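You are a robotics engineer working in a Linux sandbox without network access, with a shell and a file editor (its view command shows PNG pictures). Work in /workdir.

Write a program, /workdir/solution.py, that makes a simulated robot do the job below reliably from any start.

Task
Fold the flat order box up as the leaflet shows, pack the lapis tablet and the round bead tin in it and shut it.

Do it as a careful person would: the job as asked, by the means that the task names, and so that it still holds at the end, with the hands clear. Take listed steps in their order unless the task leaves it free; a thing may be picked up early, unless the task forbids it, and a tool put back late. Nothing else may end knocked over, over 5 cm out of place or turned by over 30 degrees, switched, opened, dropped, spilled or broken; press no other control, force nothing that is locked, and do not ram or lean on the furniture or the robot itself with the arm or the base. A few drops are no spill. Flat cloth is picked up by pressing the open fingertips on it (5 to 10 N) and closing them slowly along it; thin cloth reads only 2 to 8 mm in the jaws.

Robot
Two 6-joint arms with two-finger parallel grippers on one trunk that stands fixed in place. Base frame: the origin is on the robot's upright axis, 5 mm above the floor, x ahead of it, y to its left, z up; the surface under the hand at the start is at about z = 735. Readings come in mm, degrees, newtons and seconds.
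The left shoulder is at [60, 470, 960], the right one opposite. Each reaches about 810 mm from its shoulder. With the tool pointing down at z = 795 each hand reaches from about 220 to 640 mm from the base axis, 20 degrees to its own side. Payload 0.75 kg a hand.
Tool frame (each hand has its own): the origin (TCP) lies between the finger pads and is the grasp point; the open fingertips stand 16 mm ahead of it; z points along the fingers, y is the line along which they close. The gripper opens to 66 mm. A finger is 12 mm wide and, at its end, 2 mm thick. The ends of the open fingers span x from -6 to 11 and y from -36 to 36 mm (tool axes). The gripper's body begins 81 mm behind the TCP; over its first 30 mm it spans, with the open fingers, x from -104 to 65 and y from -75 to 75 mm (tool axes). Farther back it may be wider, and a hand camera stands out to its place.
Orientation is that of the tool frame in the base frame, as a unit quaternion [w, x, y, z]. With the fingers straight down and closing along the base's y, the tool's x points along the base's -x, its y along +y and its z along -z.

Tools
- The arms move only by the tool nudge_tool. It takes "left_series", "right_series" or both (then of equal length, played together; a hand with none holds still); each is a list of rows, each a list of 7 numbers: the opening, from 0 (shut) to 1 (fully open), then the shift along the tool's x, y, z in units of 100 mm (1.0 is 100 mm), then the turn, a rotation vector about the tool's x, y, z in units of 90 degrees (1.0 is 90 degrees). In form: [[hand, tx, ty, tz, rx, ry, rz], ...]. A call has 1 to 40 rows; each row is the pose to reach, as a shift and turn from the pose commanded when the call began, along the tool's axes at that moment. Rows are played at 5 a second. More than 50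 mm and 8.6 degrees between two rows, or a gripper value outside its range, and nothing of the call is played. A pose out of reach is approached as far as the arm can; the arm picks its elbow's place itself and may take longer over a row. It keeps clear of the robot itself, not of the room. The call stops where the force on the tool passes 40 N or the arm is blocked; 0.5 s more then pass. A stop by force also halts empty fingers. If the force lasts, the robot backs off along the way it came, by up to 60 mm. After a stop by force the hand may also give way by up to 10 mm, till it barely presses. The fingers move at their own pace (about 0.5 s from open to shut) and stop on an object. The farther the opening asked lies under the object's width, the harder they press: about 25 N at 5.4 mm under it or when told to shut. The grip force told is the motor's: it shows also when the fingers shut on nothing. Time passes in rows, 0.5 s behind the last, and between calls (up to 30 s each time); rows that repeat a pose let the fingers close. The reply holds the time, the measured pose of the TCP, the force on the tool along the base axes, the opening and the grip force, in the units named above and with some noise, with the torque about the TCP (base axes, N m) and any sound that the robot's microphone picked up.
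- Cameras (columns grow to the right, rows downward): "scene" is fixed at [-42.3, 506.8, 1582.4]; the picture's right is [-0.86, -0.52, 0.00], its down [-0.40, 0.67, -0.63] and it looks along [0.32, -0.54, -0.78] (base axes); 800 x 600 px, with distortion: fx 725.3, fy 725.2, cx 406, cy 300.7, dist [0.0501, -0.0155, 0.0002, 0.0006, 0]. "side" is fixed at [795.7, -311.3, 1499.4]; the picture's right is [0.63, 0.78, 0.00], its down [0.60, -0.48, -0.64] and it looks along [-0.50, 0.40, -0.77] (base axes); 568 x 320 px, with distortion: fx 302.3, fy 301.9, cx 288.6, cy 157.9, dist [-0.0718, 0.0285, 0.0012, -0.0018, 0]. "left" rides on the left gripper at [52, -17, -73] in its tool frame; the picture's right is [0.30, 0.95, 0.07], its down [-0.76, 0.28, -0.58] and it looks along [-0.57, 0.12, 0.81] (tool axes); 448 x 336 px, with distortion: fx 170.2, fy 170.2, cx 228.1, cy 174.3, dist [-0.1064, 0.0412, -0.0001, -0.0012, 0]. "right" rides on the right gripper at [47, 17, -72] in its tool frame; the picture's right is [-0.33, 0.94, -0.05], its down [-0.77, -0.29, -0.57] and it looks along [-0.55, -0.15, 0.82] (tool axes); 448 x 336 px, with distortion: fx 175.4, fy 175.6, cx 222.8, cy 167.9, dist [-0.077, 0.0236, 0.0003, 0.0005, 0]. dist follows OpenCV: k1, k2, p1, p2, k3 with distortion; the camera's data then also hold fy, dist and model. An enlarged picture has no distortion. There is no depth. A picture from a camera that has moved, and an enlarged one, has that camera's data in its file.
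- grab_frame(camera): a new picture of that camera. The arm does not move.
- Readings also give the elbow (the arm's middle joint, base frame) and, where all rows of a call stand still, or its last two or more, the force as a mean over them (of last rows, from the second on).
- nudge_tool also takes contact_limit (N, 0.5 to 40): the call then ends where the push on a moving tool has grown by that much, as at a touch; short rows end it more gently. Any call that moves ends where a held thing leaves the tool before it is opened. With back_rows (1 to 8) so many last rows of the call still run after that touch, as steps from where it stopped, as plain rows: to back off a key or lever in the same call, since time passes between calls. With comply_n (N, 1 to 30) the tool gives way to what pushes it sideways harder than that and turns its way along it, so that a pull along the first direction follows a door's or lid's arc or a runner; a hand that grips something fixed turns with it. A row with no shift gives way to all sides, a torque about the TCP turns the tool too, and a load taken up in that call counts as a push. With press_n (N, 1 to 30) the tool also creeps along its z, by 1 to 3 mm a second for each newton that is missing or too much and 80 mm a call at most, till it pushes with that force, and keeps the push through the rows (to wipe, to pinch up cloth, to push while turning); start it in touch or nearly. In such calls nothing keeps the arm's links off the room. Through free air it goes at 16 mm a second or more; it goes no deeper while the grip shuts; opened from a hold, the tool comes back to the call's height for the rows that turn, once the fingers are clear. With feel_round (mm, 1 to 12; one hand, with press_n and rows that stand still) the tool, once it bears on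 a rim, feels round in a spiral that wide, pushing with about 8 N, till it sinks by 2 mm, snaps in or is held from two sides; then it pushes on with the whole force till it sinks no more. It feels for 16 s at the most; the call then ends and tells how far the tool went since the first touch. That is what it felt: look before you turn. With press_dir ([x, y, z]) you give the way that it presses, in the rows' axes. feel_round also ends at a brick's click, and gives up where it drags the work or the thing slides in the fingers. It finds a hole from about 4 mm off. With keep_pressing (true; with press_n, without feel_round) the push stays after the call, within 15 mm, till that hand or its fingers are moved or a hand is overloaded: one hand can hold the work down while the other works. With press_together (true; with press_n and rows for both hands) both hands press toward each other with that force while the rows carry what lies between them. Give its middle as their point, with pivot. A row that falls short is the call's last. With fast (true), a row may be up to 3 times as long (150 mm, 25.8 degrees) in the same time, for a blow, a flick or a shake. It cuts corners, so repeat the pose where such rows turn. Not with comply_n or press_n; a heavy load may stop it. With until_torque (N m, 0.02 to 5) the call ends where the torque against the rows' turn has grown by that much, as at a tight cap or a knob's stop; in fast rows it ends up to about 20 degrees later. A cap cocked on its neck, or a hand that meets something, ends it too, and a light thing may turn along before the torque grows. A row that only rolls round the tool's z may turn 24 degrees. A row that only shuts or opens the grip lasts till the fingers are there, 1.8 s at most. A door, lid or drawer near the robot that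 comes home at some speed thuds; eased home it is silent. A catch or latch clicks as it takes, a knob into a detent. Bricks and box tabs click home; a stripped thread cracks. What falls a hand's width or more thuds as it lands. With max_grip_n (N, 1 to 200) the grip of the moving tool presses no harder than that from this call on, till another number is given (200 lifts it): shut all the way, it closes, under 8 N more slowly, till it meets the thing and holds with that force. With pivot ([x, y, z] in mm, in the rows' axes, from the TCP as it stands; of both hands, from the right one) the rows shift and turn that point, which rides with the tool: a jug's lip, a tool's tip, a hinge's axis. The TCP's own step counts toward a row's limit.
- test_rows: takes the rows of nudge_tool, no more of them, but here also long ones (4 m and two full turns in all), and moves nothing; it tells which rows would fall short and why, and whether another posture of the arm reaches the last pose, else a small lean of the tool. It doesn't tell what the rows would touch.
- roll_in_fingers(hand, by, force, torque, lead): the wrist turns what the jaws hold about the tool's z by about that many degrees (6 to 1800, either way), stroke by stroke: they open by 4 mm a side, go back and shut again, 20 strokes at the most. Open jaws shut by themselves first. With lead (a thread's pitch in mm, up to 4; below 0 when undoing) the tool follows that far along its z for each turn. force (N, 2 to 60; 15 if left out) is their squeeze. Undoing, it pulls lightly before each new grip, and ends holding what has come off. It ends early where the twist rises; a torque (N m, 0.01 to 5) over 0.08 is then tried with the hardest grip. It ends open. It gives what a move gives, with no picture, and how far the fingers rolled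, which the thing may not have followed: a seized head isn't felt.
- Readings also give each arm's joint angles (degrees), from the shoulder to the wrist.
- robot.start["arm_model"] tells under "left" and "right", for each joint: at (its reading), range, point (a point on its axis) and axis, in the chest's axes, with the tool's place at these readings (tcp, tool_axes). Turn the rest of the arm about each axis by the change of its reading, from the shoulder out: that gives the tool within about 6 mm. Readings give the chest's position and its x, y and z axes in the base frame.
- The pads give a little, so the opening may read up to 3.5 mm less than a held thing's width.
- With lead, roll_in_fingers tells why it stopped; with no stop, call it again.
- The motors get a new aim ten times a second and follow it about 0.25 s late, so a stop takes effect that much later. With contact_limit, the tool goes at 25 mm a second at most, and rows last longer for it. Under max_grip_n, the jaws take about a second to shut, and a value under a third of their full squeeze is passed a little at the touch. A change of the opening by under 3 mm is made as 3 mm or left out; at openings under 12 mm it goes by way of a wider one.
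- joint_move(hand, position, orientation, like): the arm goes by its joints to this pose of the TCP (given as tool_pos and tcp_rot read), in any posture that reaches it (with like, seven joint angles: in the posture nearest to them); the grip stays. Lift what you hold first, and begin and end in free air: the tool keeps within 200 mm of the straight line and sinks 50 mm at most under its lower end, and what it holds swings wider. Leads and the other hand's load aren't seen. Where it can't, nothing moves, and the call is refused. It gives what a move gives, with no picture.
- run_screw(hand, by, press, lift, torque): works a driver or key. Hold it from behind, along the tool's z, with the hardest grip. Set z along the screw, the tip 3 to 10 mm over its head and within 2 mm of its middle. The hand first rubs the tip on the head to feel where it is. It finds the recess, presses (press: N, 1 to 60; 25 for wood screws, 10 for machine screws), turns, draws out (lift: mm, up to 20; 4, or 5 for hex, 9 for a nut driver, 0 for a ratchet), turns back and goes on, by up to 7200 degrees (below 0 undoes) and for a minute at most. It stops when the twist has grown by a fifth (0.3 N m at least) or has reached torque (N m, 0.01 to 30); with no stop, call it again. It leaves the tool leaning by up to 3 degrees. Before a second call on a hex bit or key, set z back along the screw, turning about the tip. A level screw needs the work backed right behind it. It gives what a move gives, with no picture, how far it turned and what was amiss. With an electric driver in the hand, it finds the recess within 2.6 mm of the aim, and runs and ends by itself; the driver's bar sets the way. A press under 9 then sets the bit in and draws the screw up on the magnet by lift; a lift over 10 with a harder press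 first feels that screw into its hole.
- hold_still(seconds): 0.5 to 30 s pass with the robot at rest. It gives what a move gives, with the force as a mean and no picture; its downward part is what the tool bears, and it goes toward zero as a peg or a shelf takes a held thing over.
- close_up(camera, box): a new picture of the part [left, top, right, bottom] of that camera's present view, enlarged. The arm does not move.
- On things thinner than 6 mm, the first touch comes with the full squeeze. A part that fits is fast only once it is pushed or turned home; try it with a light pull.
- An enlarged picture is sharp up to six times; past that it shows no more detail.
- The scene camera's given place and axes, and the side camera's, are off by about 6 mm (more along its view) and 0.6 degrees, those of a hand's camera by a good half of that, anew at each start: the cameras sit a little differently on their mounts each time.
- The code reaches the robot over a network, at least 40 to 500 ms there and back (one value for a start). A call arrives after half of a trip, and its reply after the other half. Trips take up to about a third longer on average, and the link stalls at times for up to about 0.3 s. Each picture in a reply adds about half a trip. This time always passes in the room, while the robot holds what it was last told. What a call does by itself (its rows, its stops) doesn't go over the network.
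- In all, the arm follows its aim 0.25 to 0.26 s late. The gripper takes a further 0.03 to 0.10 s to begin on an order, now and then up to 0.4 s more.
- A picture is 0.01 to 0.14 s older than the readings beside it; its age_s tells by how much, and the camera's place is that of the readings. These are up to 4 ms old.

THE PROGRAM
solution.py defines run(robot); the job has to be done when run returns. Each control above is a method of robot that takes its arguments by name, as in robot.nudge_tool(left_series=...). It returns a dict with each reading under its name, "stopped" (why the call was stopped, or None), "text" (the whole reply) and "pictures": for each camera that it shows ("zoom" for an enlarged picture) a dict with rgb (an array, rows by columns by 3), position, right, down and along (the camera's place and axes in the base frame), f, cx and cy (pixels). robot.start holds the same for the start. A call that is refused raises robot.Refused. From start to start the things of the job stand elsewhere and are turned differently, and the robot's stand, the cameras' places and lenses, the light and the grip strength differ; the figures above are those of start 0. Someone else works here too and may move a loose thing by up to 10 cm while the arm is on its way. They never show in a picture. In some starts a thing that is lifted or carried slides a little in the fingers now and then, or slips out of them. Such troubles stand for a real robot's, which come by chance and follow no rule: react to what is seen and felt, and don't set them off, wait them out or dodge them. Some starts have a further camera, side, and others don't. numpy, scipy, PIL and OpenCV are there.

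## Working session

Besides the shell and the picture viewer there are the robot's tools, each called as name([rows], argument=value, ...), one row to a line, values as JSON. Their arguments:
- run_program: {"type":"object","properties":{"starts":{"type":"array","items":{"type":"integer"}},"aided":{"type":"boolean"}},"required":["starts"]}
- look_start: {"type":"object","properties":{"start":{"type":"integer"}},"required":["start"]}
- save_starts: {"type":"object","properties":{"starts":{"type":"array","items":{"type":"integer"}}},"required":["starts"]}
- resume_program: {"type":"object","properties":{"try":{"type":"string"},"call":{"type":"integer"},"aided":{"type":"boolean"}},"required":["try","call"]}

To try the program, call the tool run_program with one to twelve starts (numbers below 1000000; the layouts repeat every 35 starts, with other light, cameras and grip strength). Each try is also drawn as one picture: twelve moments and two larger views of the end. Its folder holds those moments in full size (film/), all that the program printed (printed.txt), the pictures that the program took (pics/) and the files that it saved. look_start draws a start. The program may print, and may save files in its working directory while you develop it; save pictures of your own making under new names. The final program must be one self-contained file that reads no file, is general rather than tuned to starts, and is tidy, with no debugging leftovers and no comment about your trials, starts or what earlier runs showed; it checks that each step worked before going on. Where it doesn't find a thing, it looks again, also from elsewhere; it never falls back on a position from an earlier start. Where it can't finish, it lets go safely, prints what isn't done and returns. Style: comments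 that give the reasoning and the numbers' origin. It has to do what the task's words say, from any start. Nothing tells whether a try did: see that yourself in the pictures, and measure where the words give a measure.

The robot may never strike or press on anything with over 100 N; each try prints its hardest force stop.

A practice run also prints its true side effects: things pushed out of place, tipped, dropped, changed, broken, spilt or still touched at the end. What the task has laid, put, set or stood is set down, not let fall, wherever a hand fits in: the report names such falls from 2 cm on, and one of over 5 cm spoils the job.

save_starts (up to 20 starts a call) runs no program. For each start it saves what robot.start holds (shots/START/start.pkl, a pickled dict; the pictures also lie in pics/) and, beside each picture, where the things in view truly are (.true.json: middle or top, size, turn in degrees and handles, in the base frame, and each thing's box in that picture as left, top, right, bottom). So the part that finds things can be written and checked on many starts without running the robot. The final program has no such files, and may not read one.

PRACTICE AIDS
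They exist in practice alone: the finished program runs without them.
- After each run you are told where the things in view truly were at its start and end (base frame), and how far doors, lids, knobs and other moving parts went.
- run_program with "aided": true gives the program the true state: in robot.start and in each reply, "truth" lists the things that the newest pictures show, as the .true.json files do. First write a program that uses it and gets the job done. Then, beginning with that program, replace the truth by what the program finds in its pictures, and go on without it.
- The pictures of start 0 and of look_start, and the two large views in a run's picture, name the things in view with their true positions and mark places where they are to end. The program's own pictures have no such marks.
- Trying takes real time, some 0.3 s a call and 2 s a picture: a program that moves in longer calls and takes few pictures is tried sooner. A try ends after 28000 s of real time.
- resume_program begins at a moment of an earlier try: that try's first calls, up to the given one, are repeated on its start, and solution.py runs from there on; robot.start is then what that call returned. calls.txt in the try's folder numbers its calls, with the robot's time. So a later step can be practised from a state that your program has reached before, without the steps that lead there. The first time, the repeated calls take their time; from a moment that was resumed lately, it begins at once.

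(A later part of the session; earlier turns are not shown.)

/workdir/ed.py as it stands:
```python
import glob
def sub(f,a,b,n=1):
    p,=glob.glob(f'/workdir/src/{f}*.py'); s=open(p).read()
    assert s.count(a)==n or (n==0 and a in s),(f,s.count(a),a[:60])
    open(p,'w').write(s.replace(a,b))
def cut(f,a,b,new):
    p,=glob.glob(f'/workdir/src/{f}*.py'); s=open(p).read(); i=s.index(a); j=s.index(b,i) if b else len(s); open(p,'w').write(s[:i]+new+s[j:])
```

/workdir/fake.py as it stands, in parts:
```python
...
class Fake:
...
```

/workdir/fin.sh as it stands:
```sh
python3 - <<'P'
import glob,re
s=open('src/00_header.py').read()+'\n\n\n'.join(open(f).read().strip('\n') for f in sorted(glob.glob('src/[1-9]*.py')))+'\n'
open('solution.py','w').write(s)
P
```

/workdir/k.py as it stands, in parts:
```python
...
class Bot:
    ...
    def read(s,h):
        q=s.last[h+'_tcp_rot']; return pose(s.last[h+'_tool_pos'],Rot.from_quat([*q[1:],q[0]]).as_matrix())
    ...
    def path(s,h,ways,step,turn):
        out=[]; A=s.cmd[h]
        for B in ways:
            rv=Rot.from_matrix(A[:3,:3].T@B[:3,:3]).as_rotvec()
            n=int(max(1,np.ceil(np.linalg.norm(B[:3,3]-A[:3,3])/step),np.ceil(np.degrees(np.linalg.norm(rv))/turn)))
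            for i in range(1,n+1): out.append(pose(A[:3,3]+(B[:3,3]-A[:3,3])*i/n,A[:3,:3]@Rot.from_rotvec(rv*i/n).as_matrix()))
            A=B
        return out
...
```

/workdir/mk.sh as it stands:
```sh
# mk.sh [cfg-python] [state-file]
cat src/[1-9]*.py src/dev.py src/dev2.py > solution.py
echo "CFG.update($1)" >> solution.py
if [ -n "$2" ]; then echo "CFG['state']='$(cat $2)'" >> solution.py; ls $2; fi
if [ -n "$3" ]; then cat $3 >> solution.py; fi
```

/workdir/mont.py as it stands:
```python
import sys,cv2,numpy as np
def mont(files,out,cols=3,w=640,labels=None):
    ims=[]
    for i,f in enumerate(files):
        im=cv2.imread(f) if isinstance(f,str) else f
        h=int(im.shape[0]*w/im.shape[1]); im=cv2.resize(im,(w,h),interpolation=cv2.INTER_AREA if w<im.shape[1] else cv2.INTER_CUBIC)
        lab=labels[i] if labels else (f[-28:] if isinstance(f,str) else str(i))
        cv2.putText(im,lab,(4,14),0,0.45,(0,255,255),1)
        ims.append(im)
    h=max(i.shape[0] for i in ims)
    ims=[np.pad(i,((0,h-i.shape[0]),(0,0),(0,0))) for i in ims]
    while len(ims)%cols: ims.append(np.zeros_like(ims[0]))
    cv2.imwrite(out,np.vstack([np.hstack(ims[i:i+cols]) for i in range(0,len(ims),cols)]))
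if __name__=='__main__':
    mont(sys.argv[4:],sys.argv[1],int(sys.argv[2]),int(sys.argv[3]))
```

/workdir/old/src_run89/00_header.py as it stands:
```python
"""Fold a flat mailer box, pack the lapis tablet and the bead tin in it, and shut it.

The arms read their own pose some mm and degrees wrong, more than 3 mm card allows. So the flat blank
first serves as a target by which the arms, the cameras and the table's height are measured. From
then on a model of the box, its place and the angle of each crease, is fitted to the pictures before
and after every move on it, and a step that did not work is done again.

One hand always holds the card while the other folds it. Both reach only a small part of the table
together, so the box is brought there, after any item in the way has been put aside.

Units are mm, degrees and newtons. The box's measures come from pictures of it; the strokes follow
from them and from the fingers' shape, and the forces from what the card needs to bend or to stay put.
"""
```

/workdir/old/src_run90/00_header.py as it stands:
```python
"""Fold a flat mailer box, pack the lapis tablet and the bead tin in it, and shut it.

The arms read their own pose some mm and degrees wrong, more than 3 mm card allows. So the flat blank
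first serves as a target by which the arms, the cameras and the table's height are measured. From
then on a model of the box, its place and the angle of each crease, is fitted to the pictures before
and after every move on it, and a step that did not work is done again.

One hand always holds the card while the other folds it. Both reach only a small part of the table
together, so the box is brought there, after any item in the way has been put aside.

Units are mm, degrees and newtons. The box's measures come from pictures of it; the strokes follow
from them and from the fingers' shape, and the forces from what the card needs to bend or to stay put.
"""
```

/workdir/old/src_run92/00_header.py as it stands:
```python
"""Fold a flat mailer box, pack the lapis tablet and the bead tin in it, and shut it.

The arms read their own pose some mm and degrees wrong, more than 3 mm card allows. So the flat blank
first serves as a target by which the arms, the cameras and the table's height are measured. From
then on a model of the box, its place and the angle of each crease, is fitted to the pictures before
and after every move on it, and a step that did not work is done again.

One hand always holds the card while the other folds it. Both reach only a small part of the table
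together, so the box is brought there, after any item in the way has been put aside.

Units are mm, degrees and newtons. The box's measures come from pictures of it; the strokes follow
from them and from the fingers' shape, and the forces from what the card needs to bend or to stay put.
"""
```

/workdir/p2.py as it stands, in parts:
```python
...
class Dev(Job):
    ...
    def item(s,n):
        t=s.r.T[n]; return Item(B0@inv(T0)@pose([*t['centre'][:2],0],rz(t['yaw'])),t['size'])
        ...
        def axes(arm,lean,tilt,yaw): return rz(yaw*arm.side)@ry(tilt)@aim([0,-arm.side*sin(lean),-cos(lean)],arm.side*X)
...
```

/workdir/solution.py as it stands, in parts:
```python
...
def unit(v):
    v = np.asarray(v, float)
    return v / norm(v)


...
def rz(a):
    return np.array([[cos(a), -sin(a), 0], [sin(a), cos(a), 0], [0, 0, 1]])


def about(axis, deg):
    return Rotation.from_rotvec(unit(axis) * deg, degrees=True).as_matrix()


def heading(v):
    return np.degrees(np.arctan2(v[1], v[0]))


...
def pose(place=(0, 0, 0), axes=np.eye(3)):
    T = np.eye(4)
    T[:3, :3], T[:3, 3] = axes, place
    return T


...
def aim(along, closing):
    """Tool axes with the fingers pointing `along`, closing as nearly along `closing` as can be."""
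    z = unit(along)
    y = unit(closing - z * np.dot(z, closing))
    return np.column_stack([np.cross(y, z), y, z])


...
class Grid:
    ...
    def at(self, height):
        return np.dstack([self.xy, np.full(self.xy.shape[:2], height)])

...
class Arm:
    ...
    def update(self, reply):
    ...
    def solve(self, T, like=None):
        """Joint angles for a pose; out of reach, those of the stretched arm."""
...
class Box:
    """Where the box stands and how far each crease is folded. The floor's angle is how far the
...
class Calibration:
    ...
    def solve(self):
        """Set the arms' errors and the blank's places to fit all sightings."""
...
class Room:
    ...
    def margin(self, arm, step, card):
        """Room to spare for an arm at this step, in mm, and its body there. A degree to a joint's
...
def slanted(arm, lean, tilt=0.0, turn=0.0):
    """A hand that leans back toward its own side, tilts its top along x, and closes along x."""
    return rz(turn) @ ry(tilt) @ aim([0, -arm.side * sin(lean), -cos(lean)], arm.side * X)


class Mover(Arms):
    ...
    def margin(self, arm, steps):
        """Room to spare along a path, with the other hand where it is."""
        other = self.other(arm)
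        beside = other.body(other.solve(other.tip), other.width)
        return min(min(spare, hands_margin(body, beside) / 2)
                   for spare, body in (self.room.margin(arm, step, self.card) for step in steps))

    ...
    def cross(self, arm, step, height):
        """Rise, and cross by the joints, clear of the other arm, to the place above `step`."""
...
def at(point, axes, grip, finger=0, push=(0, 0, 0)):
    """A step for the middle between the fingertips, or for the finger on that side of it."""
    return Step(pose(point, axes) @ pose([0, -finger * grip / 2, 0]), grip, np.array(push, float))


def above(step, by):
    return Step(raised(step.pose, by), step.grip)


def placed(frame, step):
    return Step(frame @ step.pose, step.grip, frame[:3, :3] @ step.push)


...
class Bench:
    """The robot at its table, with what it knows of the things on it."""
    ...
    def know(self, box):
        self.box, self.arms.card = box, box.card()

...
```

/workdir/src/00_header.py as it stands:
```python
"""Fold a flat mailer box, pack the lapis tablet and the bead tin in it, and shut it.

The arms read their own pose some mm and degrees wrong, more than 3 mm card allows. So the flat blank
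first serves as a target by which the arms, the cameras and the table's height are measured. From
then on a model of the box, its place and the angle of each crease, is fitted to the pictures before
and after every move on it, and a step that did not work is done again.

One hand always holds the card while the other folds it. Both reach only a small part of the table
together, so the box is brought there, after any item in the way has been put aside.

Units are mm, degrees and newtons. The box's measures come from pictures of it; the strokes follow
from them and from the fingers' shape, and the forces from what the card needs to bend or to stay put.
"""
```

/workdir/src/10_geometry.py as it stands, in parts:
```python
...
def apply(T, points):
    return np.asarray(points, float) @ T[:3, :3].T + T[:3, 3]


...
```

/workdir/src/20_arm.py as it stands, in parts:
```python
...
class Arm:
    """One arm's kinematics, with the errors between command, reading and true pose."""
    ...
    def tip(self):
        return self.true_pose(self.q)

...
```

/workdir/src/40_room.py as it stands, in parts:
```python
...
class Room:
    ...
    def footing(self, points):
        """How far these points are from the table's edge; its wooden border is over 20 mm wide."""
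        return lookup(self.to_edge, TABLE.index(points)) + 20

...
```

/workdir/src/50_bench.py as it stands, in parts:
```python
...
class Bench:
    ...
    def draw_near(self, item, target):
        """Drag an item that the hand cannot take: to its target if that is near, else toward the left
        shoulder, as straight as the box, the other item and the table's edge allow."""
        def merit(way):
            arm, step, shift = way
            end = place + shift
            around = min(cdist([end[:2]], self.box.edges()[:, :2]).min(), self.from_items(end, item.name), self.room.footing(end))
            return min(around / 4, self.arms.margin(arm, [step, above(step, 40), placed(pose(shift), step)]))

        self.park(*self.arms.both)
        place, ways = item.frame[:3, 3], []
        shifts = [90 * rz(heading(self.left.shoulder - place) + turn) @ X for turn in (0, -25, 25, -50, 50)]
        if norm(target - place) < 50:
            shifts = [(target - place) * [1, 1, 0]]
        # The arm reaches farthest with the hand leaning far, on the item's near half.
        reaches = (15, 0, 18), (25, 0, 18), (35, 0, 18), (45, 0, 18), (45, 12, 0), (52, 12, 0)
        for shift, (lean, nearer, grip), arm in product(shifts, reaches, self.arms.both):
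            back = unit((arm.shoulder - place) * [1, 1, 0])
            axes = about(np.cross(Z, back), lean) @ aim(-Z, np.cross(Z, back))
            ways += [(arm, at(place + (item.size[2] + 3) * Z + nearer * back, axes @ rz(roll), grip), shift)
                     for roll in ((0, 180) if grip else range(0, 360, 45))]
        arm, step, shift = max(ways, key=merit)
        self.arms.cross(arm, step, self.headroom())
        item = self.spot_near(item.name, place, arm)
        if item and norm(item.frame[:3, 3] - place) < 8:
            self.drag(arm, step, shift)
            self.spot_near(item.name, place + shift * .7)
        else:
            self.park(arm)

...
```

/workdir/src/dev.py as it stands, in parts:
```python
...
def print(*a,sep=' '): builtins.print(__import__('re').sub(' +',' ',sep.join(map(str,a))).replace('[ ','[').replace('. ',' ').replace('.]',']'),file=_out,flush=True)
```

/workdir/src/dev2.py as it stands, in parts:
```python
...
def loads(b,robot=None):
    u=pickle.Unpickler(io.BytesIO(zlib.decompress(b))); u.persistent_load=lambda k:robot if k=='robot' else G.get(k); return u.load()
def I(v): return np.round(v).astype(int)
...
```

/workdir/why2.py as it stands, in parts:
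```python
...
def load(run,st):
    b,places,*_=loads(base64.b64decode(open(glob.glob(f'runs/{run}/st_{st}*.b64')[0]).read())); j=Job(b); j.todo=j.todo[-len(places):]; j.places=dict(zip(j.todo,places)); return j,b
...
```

View /workdir/tmp/m.jpg

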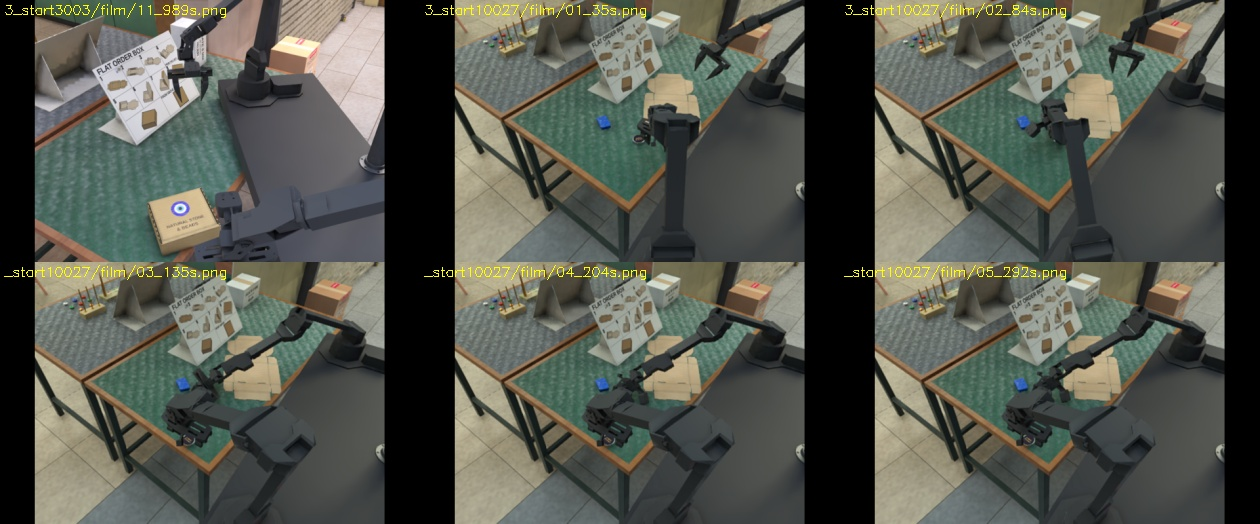

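```bash
cd /workdir && awk '$1>=62 && $1<=260{printf "%s:%s:%s ", $1,int($2),substr($4,1,1)}' runs/093_start10027/calls.txt | sed -E 's/[0-9]+:[0-9]+:c //g'; echo; ls runs/093_start10027/pics/*.png | sed 's/.*\///;s/.png//' | awk -F_ '$1>=50 && $1<=260 && $2!="zoom"{printf "%s%s ",$1,substr($2,1,1)}'
```

```text
62:95:n 66:99:n 67:100:n 68:106:n 72:112:n 73:113:n 74:118:n 75:119:j 79:120:n 80:121:n 81:126:n 82:129:n 86:135:n 87:136:n 88:141:n 89:144:n 90:146:j 94:147:n 95:148:n 96:154:n 100:160:n 101:161:n 102:166:n 103:167:j 107:169:n 108:170:j 109:171:n 110:176:n 114:182:n 115:183:n 116:188:n 117:190:j 121:191:n 122:192:n 123:197:n 127:204:n 128:205:n 129:210:n 130:211:j 134:213:n 135:214:n 136:219:n 140:225:n 141:226:n 142:231:n 143:232:j 147:234:n 148:235:n 149:240:n 153:246:n 154:247:n 155:253:n 156:254:j 160:255:n 161:256:n 162:262:n 166:268:n 167:269:n 168:274:n 169:275:j 173:277:n 174:277:n 175:278:n 176:279:n 177:284:n 181:291:n 182:292:n 183:297:n 184:298:j 188:300:n 189:301:n 190:304:n 194:310:n 195:312:n 196:317:n 197:318:j 201:319:n 202:320:n 203:324:n 207:330:n 208:331:n 209:336:n 210:337:j 214:339:n 215:339:n 216:343:n 220:349:n 221:350:n 222:355:n 223:356:j 227:358:n 228:359:n 229:362:n 230:363:g 233:368:n 234:369:n 235:372:n 236:373:j 240:377:n 244:379:n 245:380:n 246:381:n 247:381:n 248:382:n 249:384:n 250:385:n 251:386:n 252:387:n 253:389:n 256:391:n 257:392:n 258:393:n 259:396:n 260:397:n 
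```

```bash
cd /workdir && export OMP_NUM_THREADS=1 OPENBLAS_NUM_THREADS=1 && python3 - <<'E'
import glob,json,os,numpy as np
L=[]
for f in sorted(glob.glob('runs/093_start10027/pics/*.json'),key=lambda p:int(os.path.basename(p).split('_')[0])):
    j=json.load(open(f)); n=int(os.path.basename(f).split('_')[0]); p=j['position']
    if 45<n<270 and p[2]<1100 and p[0]>420: L.append((n,np.round(p).astype(int).tolist()))
print(L)
E
cat > rk.py <<'E'
import sys,pickle,numpy as np,fake
G={'__name__':'s'}; exec(open('solution.py').read(),G); globals().update({k:v for k,v in G.items() if k[0]!='_' and k!='G'})
f=fake.Fake(17); b=Bench(f); b.room.table=745.5; b.know(Box(pose([386,-225,745.5],rz(29))))
for a in b.arms.both: a.q=a.solve(pose([320,a.side*340,905],slanted(a,15)))
place=np.array([599,21,745.5])
for arm in b.arms.both:
  for lean,nearer,grip in (15, 0, 18), (25, 0, 18), (35, 0, 18), (45, 0, 18), (45, 12, 0), (52, 12, 0):
    back = unit((arm.shoulder - place) * [1, 1, 0]); axes = about(np.cross(Z, back), lean) @ aim(-Z, np.cross(Z, back))
    print(arm.name,lean,nearer,[round(max(b.arms.margin(arm,[s,above(s,40),placed(pose(90*rz(heading(b.left.shoulder-place)+t)@X),s)]) for roll in ((0,180) if grip else range(0,360,45)) for s in [at(place+20*Z+nearer*back,axes@rz(roll),grip)])) for t in (0,-25,25,-50,50)])
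E
python3 rk.py
```

```text
[(84, [591, -62, 886]), (101, [559, -2, 904]), (118, [595, -66, 888]), (134, [598, -64, 890]), (148, [596, -70, 884]), (163, [601, -66, 884]), (177, [600, -62, 886]), (192, [602, -62, 888]), (208, [602, -61, 885]), (222, [603, -58, 886]), (236, [605, -61, 886]), (250, [604, -58, 885]), (264, [533, 70, 830])]
left 15 0 [-29, -29, -29, -29, -29]
left 25 0 [-29, -29, -29, -29, -29]
left 35 0 [2, 2, 2, 2, 2]
left 45 0 [-20, -13, -13, -4, -4]
left 45 12 [-13, -12, -12, -6, -6]
left 52 12 [-18, -17, -17, -17, -17]
right 15 0 [-29, -29, -29, -29, -29]
right 25 0 [-29, -29, -29, -29, -29]
right 35 0 [-20, -30, -20, -30, -20]
right 45 0 [-2, -34, -2, -34, -4]
right 45 12 [6, -16, 5, -34, -7]
right 52 12 [-5, -8, -6, -38, -5]
```

```bash
cd /workdir && bash mk.sh "fix=0,until='far side'"; tail -1 solution.py
```

```text
CFG.update(fix=0,until='far side')
```

run_program(starts=[10027], aided=true)

```text
start 10027: the program ran to its end; ended at 438 s after 275 calls; force stops 0; side effects: none; picture: runs/094_start10027/film.png
truly, at the start (base frame, mm): flat order box middle [386.0, -225.0, 747.0], turned -151.0 degrees; lapis tablet middle [599.0, 21.0, 753.0], turned -34.0 degrees; flat order box inside top [387.0, -226.0, 748.0], turned -151.0 degrees; round bead tin middle [411.0, 29.0, 754.0], turned -127.0 degrees; flat order box back wall middle [434.0, -313.0, 747.0], turned to -0.0 degrees (shut 90.0, open 0.0); flat order box right side middle [293.0, -276.0, 747.0], turned to -0.0 degrees (shut 90.0, open 0.0); flat order box left side middle [479.0, -174.0, 747.0], turned to -0.0 degrees (shut 90.0, open 0.0); flat order box front wall middle [338.0, -136.0, 747.0], turned to -0.0 degrees (shut 90.0, open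 0.0); flat order box right back ear middle [342.0, -363.0, 747.0], turned to 0.0 degrees (shut 90.0, open 0.0); flat order box left back ear middle [527.0, -262.0, 747.0], turned to 0.0 degrees (shut 90.0, open 0.0); flat order box wall top middle [325.0, -112.0, 747.0], turned to -0.0 degrees (shut 90.0, open 0.0); flat order box right front ear middle [244.0, -186.0, 747.0], turned to -0.0 degrees (shut 90.0, open 0.0); flat order box left front ear middle [429.0, -84.0, 747.0], turned to -0.0 degrees (shut 90.0, open 0.0); flat order box inner wall middle [312.0, -89.0, 747.0], turned to 0.0 degrees (shut 90.0, open 0.0); flat order box lid middle [480.0, -397.0, 747.0], turned to 0.0 degrees (shut 90.0, open 0.0); flat order box right lid wing middle [398.0, -445.0, 747.0], turned to 0.0 degrees (shut 90.0, open 0.0)
truly, at the end (base frame, mm): flat order box middle [386.0, -225.0, 747.0], turned -151.0 degrees; lapis tablet middle [614.0, 35.0, 753.0], turned -39.0 degrees; flat order box inside top [387.0, -226.0, 748.0], turned -151.0 degrees; round bead tin middle [402.0, 263.0, 754.0], turned 173.0 degrees; flat order box right back ear middle [342.0, -363.0, 747.0], turned to 0.0 degrees (shut 90.0, open 0.0); flat order box right side middle [293.0, -276.0, 747.0], turned to -0.0 degrees (shut 90.0, open 0.0); flat order box back wall middle [434.0, -313.0, 747.0], turned to -0.0 degrees (shut 90.0, open 0.0); flat order box right lid wing middle [398.0, -445.0, 747.0], turned to 0.0 degrees (shut 90.0, open 0.0); flat order box lid middle [480.0, -397.0, 747.0], turned to 0.0 degrees (shut 90.0, open 0.0); flat order box right front ear middle [244.0, -186.0, 747.0], turned to -0.0 degrees (shut 90.0, open 0.0); flat order box front wall middle [338.0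, -136.0, 747.0], turned to -0.0 degrees (shut 90.0, open 0.0); flat order box left back ear middle [527.0, -262.0, 747.0], turned to 0.0 degrees (shut 90.0, open 0.0); flat order box wall top middle [325.0, -112.0, 747.0], turned to -0.0 degrees (shut 90.0, open 0.0); flat order box left side middle [479.0, -174.0, 747.0], turned to -0.0 degrees (shut 90.0, open 0.0); flat order box left lid wing middle [565.0, -354.0, 747.0], turned to 0.0 degrees (shut 90.0, open 0.0); flat order box lid flap middle [524.0, -477.0, 747.0], turned to 0.0 degrees (shut 90.0, open 0.0)
truly, parts that move: flat order box back wall turns from 90 (shut) to 0 (open) degrees: -0 at the start, -0 to -0 on the way, -0 at the end; flat order box right side turns from 90 (shut) to 0 (open) degrees: -0 at the start, -0 to -0 on the way, -0 at the end; flat order box left side turns from 90 (shut) to 0 (open) degrees: -0 at the start, -0 to -0 on the way, -0 at the end; flat order box front wall turns from 90 (shut) to 0 (open) degrees: -0 at the start, -0 to -0 on the way, -0 at the end; flat order box right back ear turns from 90 (shut) to 0 (open) degrees: 0 at the start, 0 to 0 on the way, 0 at the end; flat order box left back ear turns from 90 (shut) to 0 (open) degrees: 0 at the start, 0 to 0 on the way, 0 at the end; flat order box wall top turns from 90 (shut) to 0 (open) degrees: -0 at the start, -0 to -0 on the way, -0 at the end; flat order box right front ear turns from 90 (shut) to 0 (open) degrees: -0 at the start, -0 to -0 on the way, -0 at the end
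```

```bash
cd /workdir && export OMP_NUM_THREADS=1 OPENBLAS_NUM_THREADS=1 && cut -c1-330 runs/094_start10027/out.txt; cat > rk2.py <<'E'
import sys,pickle,glob,numpy as np
exec(''.join(open(f).read() for f in sorted(glob.glob('src/[1-9]*.py'))))
L=pickle.load(open(sorted(glob.glob('runs/'+sys.argv[1]+'*'))[-1]+'/log.pkl','rb')); A=[Arm(h,L[0]) for h in('left','right')]; t=None
for e in L:
    for x in e.get('truth') or []:
        if sys.argv[4] in x['name']: t=[*np.round(x['centre'],1).tolist(),round(x['yaw'])]
    if int(sys.argv[2])<=e['n']<=int(sys.argv[3]) and e['call']=='nudge_tool':
        for a in A: a.update(e)
        a=max(A,key=lambda a:a.tip[0,3])
        if a.tip[0,3]>400: print(e['n'],a.name[0],a.tip[:3,3].round().tolist(),a.force.round().tolist(),t,[l[:110] for l in e['text'].split('\n') if l and not l.startswith(('stops so','time_s','left','right','chest'))])
E
python3 rk2.py 094 62 145 tablet
```

```text
40 survey: cal[-7 -3 0]z-0 tab[-2 3]-2 tin[1 2] True0f0f1112112201113 cal[-5 -3 0]z1 tab[-3 3]-2 tin[0 0] 
tablet: the tablet keeps getting away
275 TROUBLE the tablet keeps getting away: tin[-1 0] tin[0 1] tab[-4 4]-2 tab[-3 -1]-4 rake tab[-1 2]0 tab[-2 -1]0 rake tab[-2 3]0 tab[0 -2]0 rake tab[-2 3]0 tab[0 -2]0 rake tab[-2 3]0 tab[0 -2]0 rake tab[0 2]0 tab[0 -1]-1 rake tab[-1 3]-1 tab[0 -2]-1 rake tab[-3 4]-1 tab[-1 -2]0 rake tab[-3 4]0 tab[0 -1]-3 rake tab[-1 2]-3 tab[
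end 438 s cpu 37
64 r [591.0, 8.0, 809.0] [-6.0, -6.0, 2.0] [599.0, 21.0, 753.0, -34] []
68 r [541.0, 70.0, 753.0] [-8.0, -19.0, 21.0] [600.0, 23.0, 753.0, -36] []
69 r [518.0, 71.0, 763.0] [6.0, 8.0, -4.0] [600.0, 23.0, 753.0, -36] []
77 r [552.0, -137.0, 865.0] [-5.0, -3.0, 0.0] [600.0, 23.0, 753.0, -36] []
78 r [595.0, 4.0, 811.0] [-7.0, -5.0, 2.0] [600.0, 23.0, 753.0, -36] []
82 r [539.0, 70.0, 754.0] [-7.0, -15.0, 15.0] [601.0, 23.0, 753.0, -36] []
83 r [524.0, 69.0, 769.0] [6.0, 7.0, -4.0] [601.0, 23.0, 753.0, -36] []
84 r [447.0, -235.0, 853.0] [4.0, 4.0, -2.0] [601.0, 23.0, 753.0, -36] []
92 r [597.0, 3.0, 813.0] [-5.0, -5.0, 2.0] [601.0, 23.0, 753.0, -36] []
96 r [541.0, 69.0, 753.0] [-11.0, -17.0, 23.0] [602.0, 24.0, 753.0, -36] []
97 r [525.0, 67.0, 770.0] [5.0, 7.0, -5.0] [602.0, 24.0, 753.0, -36] []
105 r [600.0, 4.0, 811.0] [-7.0, -7.0, 3.0] [602.0, 24.0, 753.0, -36] []
109 r [542.0, 69.0, 753.0] [-10.0, -17.0, 20.0] [602.0, 25.0, 753.0, -36] []
110 r [527.0, 67.0, 770.0] [3.0, 5.0, -4.0] [602.0, 25.0, 753.0, -36] []
118 r [599.0, 4.0, 810.0] [-6.0, -7.0, 2.0] [602.0, 25.0, 753.0, -36] []
122 r [542.0, 70.0, 753.0] [-8.0, -15.0, 16.0] [603.0, 26.0, 753.0, -36] []
123 r [528.0, 67.0, 773.0] [6.0, 7.0, -4.0] [603.0, 26.0, 753.0, -36] []
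131 r [556.0, -132.0, 866.0] [-6.0, -4.0, 0.0] [603.0, 26.0, 753.0, -36] []
132 r [601.0, 6.0, 812.0] [-7.0, -7.0, 2.0] [603.0, 26.0, 753.0, -36] []
136 r [537.0, 72.0, 754.0] [-5.0, -9.0, 7.0] [604.0, 26.0, 753.0, -35] []
137 r [529.0, 68.0, 773.0] [6.0, 8.0, -4.0] [604.0, 26.0, 753.0, -35] []
138 r [453.0, -242.0, 853.0] [5.0, 4.0, -2.0] [604.0, 26.0, 753.0, -35] []
```

```bash
cd /workdir && export OMP_NUM_THREADS=1 OPENBLAS_NUM_THREADS=1 && grep -H -o -E "( rake.*)" runs/0[789]*/out.txt | awk '{n=gsub(/rake/,""); split($1,a,"/"); printf "%s:%d ", a[2], n}'; echo; for v in old/src_run8*; do echo $v; done; cat > rk.py <<'E'
import sys,pickle,numpy as np,fake
exec(''.join(open(f).read() for f in sorted(__import__('glob').glob('src/[1-9]*.py'))))
f=fake.Fake(17); b=Bench(f); b.room.table=745.5; b.know(Box(pose([386,-225,745.5],rz(29))))
for a in b.arms.both: a.q=a.solve(pose([320,a.side*340,905],slanted(a,15)))
for place in np.array([[599,21,745.5],[609,-50,745.5]]):
 print(place)
 for arm in b.arms.both:
  for lean,nearer,grip in (30,0,18),(30,10,18),(35, 0, 18),(35,10,18),(40,0,18),(40,10,18), (45, 0, 18), (45, 12, 0):
    back = unit((arm.shoulder - place) * [1, 1, 0]); axes = about(np.cross(Z, back), lean) @ aim(-Z, np.cross(Z, back))
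    print(arm.name,lean,nearer,[round(max(b.arms.margin(arm,[s,above(s,40),placed(pose(90*rz(heading(b.left.shoulder-place)+t)@X),s)]) for t in (0,-25,25,-50,50) for s in [at(place+20*Z+nearer*back,axes@rz(roll),grip)])) for roll in ((0,180) if grip else range(0,360,45))],end='; ')
  print()
E
python3 rk.py; python3 mont.py tmp/m.jpg 3 400 runs/093_start10027/pics/084_zoom.png runs/093_start10027/pics/085_zoom.png runs/093_start10027/pics/264_zoom.png
```

```text
072_start52:1 076_start116:1 076_start122:1 076_start71:1 077_start151:1 083_start21:3 083_start28:2 088_start28:1 088_start56:1 088_start63:2 089_start28:2 089_start341:2 094_start10027:16 
old/src_run87
old/src_run89
[599.   21.  745.5]
left 30 0 [-20, -9]; left 30 10 [-20, 0]; left 35 0 [-20, 2]; left 35 10 [-20, 8]; left 40 0 [-20, 8]; left 40 10 [-20, 8]; left 45 0 [-20, -4]; left 45 12 [-20, -7, -6, -6, -6, -6, -6, -7]; 
right 30 0 [-29, -29]; right 30 10 [-29, -29]; right 35 0 [-20, -30]; right 35 10 [-20, -13]; right 40 0 [-20, -10]; right 40 10 [-20, -2]; right 45 0 [-20, -2]; right 45 12 [-20, 6, 6, 5, 5, 5, 6, 6]; 
[609.  -50.  745.5]
left 30 0 [-29, -29]; left 30 10 [-29, -29]; left 35 0 [-30, -29]; left 35 10 [-30, -30]; left 40 0 [-33, -32]; left 40 10 [-27, -32]; left 45 0 [-23, -34]; left 45 12 [-20, -11, -12, -13, -14, -13, -12, -11]; 
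right 30 0 [-20, 0]; right 30 10 [-20, 7]; right 35 0 [-20, 8]; right 35 10 [-20, 14]; right 40 0 [-20, 13]; right 40 10 [-20, 18]; right 45 0 [-20, 8]; right 45 12 [-20, 0, 2, 3, 3, 3, 2, 0]; [ WARN:0@0.025] global loadsave.cpp:275 findDecoder imread_('runs/093_start10027/pics/264_zoom.png'): can't open/read file: check file path/integrity
Traceback (most recent call last):
  File "/workdir/mont.py", line 15, in <module>
    mont(sys.argv[4:],sys.argv[1],int(sys.argv[2]),int(sys.argv[3]))
    ~~~~^^^^^^^^^^^^^^^^^^^^^^^^^^^^^^^^^^^^^^^^^^^^^^^^^^^^^^^^^^^^
  File "/workdir/mont.py", line 6, in mont
    h=int(im.shape[0]*w/im.shape[1]); im=cv2.resize(im,(w,h),interpolation=cv2.INTER_AREA if w<im.shape[1] else cv2.INTER_CUBIC)
          ^^^^^^^^
AttributeError: 'NoneType' object has no attribute 'shape'
```

View /workdir/tmp/m.jpg

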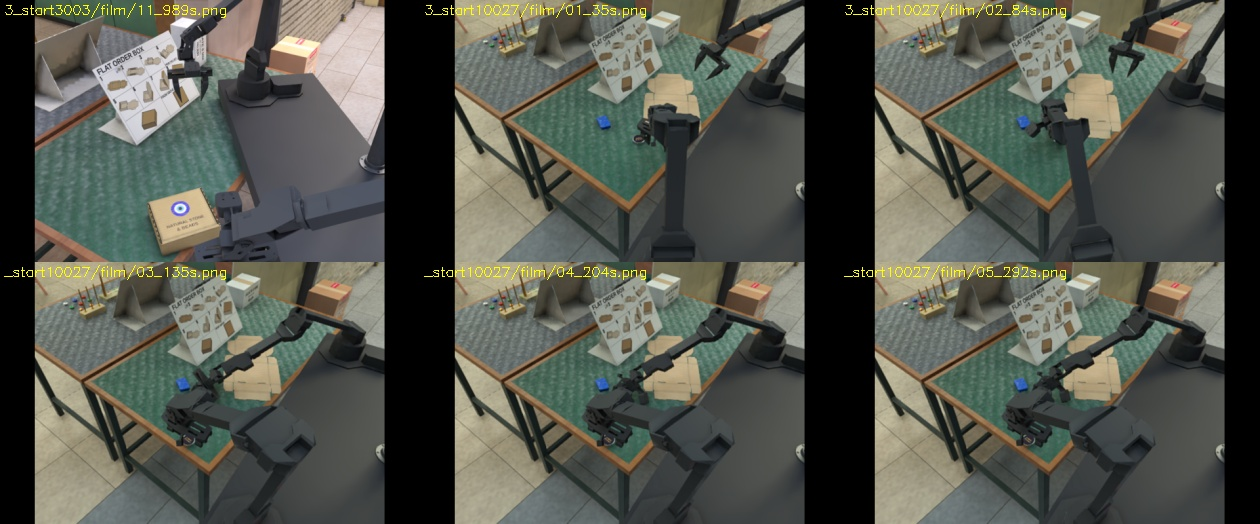

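```bash
cd /workdir && export OMP_NUM_THREADS=1 OPENBLAS_NUM_THREADS=1 && python3 - <<'E'
from ed import *
cut('50','''        reaches = (15, 0, 18)''','''        arm, step, shift = max(ways, key=merit)''','''        for shift, lean, nearer, arm in product(shifts, (15, 25, 35, 40, 45), (0, 8), self.arms.both):
            back = unit((arm.shoulder - place) * [1, 1, 0])
            axes = about(np.cross(Z, back), lean) @ aim(-Z, np.cross(Z, back))
            ways += [(arm, at(place + (item.size[2] + 3) * Z + nearer * back, axes @ rz(roll), 18), shift) for roll in (0, 180)]
''')
E
cat > oh.py <<'E'
from rec import *
o={}
for f in glob.glob('runs/08[3-9]*/st_lid*.b64')+glob.glob('runs/09*/st_lid*.b64'):
    d=os.path.dirname(f)
    try: b,places,C,*_=loads(base64.b64decode(open(f).read()))
    except Exception as e: continue
    for e in pickle.load(open(d+'/log.pkl','rb')):
        for t in e.get('truth') or []:
            if t['name']=='flat order box': B=C@pose([*t['centre'][:2],b.room.table],rz(t['yaw']-180))
    n=int(d.split('start')[1]); o.setdefault(n%35,[]).append(round(-b.room.footing(apply(B,[[x,y,0] for x in(-83,83) for y in(-78,78)])).min()))
    if n%35==28: print(f,I(B[:2,3]),round(heading(B[:,0])))
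print(dict(sorted(o.items())))
E
python3 oh.py; grep -n "^TABLE\|^WALL\|SIDE_X.*=\|^def aim" -A1 src/*.py | cut -c1-170 | head; tail -3 runs/089_start28/out.txt | cut -c1-100; tail -1 runs/089_start28/calls.txt
```

```text
runs/089_start28/st_lid_692.b64 [403  68] 8
{0: [-238, -174], 2: [-62], 4: [-52, -48], 6: [18, 8], 8: [-126, -145], 10: [-88, -76], 12: [-148], 14: [4], 16: [2, 6], 18: [-92, -96], 19: [-63], 20: [-16], 21: [-39], 22: [-88, -98], 23: [-259, -282], 24: [-48, -58], 25: [-18, -28], 26: [12], 27: [8], 28: [45]}
src/10_geometry.py:82:def aim(along, closing):
src/10_geometry.py-83-    """Tool axes with the fingers pointing `along`, closing as nearly along `closing` as can be."""
--
src/10_geometry.py:142:TABLE = Grid((0, -800), (900, 700), 5)      # all that the arms can reach
src/10_geometry.py-143-
--
src/30_box.py:6:SIDE_X, EAR_Y, FRONT_Y, BACK_Y, WING_X = 81.5, 73.3, 76.5, -76.7, 77.0      # creases
src/30_box.py:7:WALL = 48.0
src/30_box.py-8-LID_Y, FLAP_Y = BACK_Y - WALL, -267.9
688 packing: to[405 62]16 tab[0 3]-1 tab[1 2]1 tin[0 1] tin[0 1] tab[-1 2]-3 tin[0 1] 
753 Lid: Bk91 Lid91 Rw88 Lw88 Fl90 m88/87,88/87 
end 1292 s cpu 79
755 1292.2 s nudge_tool
```

```bash
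cd /workdir && ls && wc -l src/*.py && cat fin.sh mk.sh
```

```text
an.py
an2.py
c1.py
cal1.py
cal2.py
cal7.py
cal_start7.py
chk.sh
col.py
col2.py
col3.py
d.py
d_all.py
dry.py
e.py
e1.py
e2.py
e3.py
e4.py
e5.py
e6.py
e7.py
e8.py
e9.py
ed.py
f.sh
fake.py
fin.sh
fl.py
gap.py
geo.py
it.py
joints.pkl
k.py
kin0.py
kin1.py
last.sh
lg.py
lib0.py
lid.py
log.pkl
mk.sh
mkcal.py
mont.py
o.sh
oh.py
old
out.txt
p1.py
p2.py
pics
pin.py
pl.py
pl2.py
probe.py
rec.pkl
rec.py
rect.py
rk.py
rk2.py
rp.py
runs
sag.py
sag2.py
sh.py
shots
solution.py
src
st.py
st2.py
st3.py
st_back_wall_299.b64
st_back_wall_302.b64
st_back_wall_305.b64
st_back_wall_306.b64
st_back_wall_308.b64
st_back_wall_309.b64
st_back_wall_337.b64
st_back_wall_355.b64
st_back_wall_356.b64
st_back_wall_384.b64
st_far_back_ear_172.b64
st_far_back_ear_174.b64
st_far_back_ear_176.b64
st_far_back_ear_180.b64
st_far_back_ear_183.b64
st_far_back_ear_193.b64
st_far_back_ear_210.b64
st_far_back_ear_212.b64
st_far_back_ear_224.b64
st_far_back_ear_228.b64
st_far_front_ear_226.b64
st_far_front_ear_228.b64
st_far_front_ear_230.b64
st_far_front_ear_234.b64
st_far_front_ear_239.b64
st_far_front_ear_254.b64
st_far_front_ear_264.b64
st_far_front_ear_278.b64
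st_far_front_ear_282.b64
st_far_front_ear_283.b64
st_far_side_120.b64
st_far_side_76.b64
st_far_side_78.b64
st_far_side_82.b64
st_far_side_84.b64
st_far_side_93.b64
st_far_wing_329.b64
st_far_wing_332.b64
st_far_wing_335.b64
st_far_wing_338.b64
st_far_wing_339.b64
st_far_wing_367.b64
st_far_wing_385.b64
st_far_wing_386.b64
st_far_wing_404.b64
st_far_wing_411.b64
st_far_wing_419.b64
st_flap_389.b64
st_flap_396.b64
st_flap_403.b64
st_flap_406.b64
st_flap_408.b64
st_flap_411.b64
st_flap_436.b64
st_flap_454.b64
st_flap_463.b64
st_flap_475.b64
st_flap_478.b64
st_flap_488.b64
st_front_wall_253.b64
st_front_wall_255.b64
st_front_wall_257.b64
st_front_wall_261.b64
st_front_wall_262.b64
st_front_wall_281.b64
st_front_wall_291.b64
st_front_wall_305.b64
st_front_wall_309.b64
st_front_wall_310.b64
st_lid_463.b64
st_lid_484.b64
st_lid_487.b64
st_lid_491.b64
st_lid_494.b64
st_lid_505.b64
st_lid_511.b64
st_lid_529.b64
st_lid_549.b64
st_lid_553.b64
st_lid_563.b64
st_lid_586.b64
st_near_back_ear_145.b64
st_near_back_ear_147.b64
st_near_back_ear_149.b64
st_near_back_ear_152.b64
st_near_back_ear_153.b64
st_near_back_ear_170.b64
st_near_back_ear_183.b64
st_near_back_ear_185.b64
st_near_back_ear_197.b64
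st_near_back_ear_201.b64
st_near_front_ear_199.b64
st_near_front_ear_201.b64
st_near_front_ear_203.b64
st_near_front_ear_207.b64
st_near_front_ear_214.b64
st_near_front_ear_216.b64
st_near_front_ear_237.b64
st_near_front_ear_243.b64
st_near_front_ear_251.b64
st_near_front_ear_255.b64
st_near_side_104.b64
st_near_side_106.b64
st_near_side_110.b64
st_near_side_124.b64
st_near_side_133.b64
st_near_side_140.b64
st_near_side_150.b64
st_near_side_155.b64
st_near_side_160.b64
st_near_wing_356.b64
st_near_wing_365.b64
st_near_wing_366.b64
st_near_wing_372.b64
st_near_wing_375.b64
st_near_wing_379.b64
st_near_wing_407.b64
st_near_wing_425.b64
st_near_wing_430.b64
st_near_wing_433.b64
st_near_wing_438.b64
st_near_wing_459.b64
st_packing_412.b64
st_packing_423.b64
st_packing_430.b64
st_packing_433.b64
st_packing_435.b64
st_packing_442.b64
st_packing_463.b64
st_packing_481.b64
st_packing_494.b64
st_packing_502.b64
st_packing_515.b64
st_tablet_505.b64
st_tin_528.b64
start0
stiff.py
t1.py
t10.py
t11.py
t12.py
t13.py
t14.py
t15.py
t16.py
t17.py
t2.py
t3.py
t4.py
t5.py
t6.py
t7.py
t8.py
t9.py
tf1.py
tf2.py
tf3.py
tmp
top.py
top2.py
top3.py
tr.py
tv1.py
w1.py
w2.py
w3.py
w4.py
w5.py
why.py
why2.py
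wp.py
x1.py
x10.py
x2.py
x3.py
x4.py
x5.py
x6.py
x7.py
x8.py
x9.py
    13 src/00_header.py
   144 src/10_geometry.py
    35 src/15_hand.py
   253 src/20_arm.py
   128 src/30_box.py
   369 src/35_vision.py
   117 src/37_eyes.py
   121 src/40_room.py
   403 src/50_bench.py
   471 src/60_work.py
   180 src/70_job.py
    41 src/dev.py
   101 src/dev2.py
    25 src/devhand.py
  2401 total
python3 - <<'P'
import glob,re
s=open('src/00_header.py').read()+'\n\n\n'.join(open(f).read().strip('\n') for f in sorted(glob.glob('src/[1-9]*.py')))+'\n'
open('solution.py','w').write(s)
P
# mk.sh [cfg-python] [state-file]
cat src/[1-9]*.py src/dev.py src/dev2.py > solution.py
echo "CFG.update($1)" >> solution.py
if [ -n "$2" ]; then echo "CFG['state']='$(cat $2)'" >> solution.py; ls $2; fi
if [ -n "$3" ]; then cat $3 >> solution.py; fi
```

```bash
cd /workdir && cat src/00_header.py src/9*.py; cat dev2.py 2>/dev/null || ls src dev* 
```

```text
"""Fold a flat mailer box, pack the lapis tablet and the bead tin in it, and shut it.

The arms read their own pose some mm and degrees wrong, more than 3 mm card allows. So the flat blank
first serves as a target by which the arms, the cameras and the table's height are measured. From
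then on a model of the box, its place and the angle of each crease, is fitted to the pictures before
and after every move on it, and a step that did not work is done again.

One hand always holds the card while the other folds it. Both reach only a small part of the table
together, so the box is brought there, after any item in the way has been put aside.

Units are mm, degrees and newtons. The box's measures come from pictures of it; the strokes follow
from them and from the fingers' shape, and the forces from what the card needs to bend or to stay put.
"""
src:
00_header.py
10_geometry.py
15_hand.py
20_arm.py
30_box.py
35_vision.py
37_eyes.py
40_room.py
50_bench.py
60_work.py
70_job.py
dev.py
dev2.py
devhand.pycat: 'src/9*.py': No such file or directory
ls: cannot access 'dev*': No such file or directory
```

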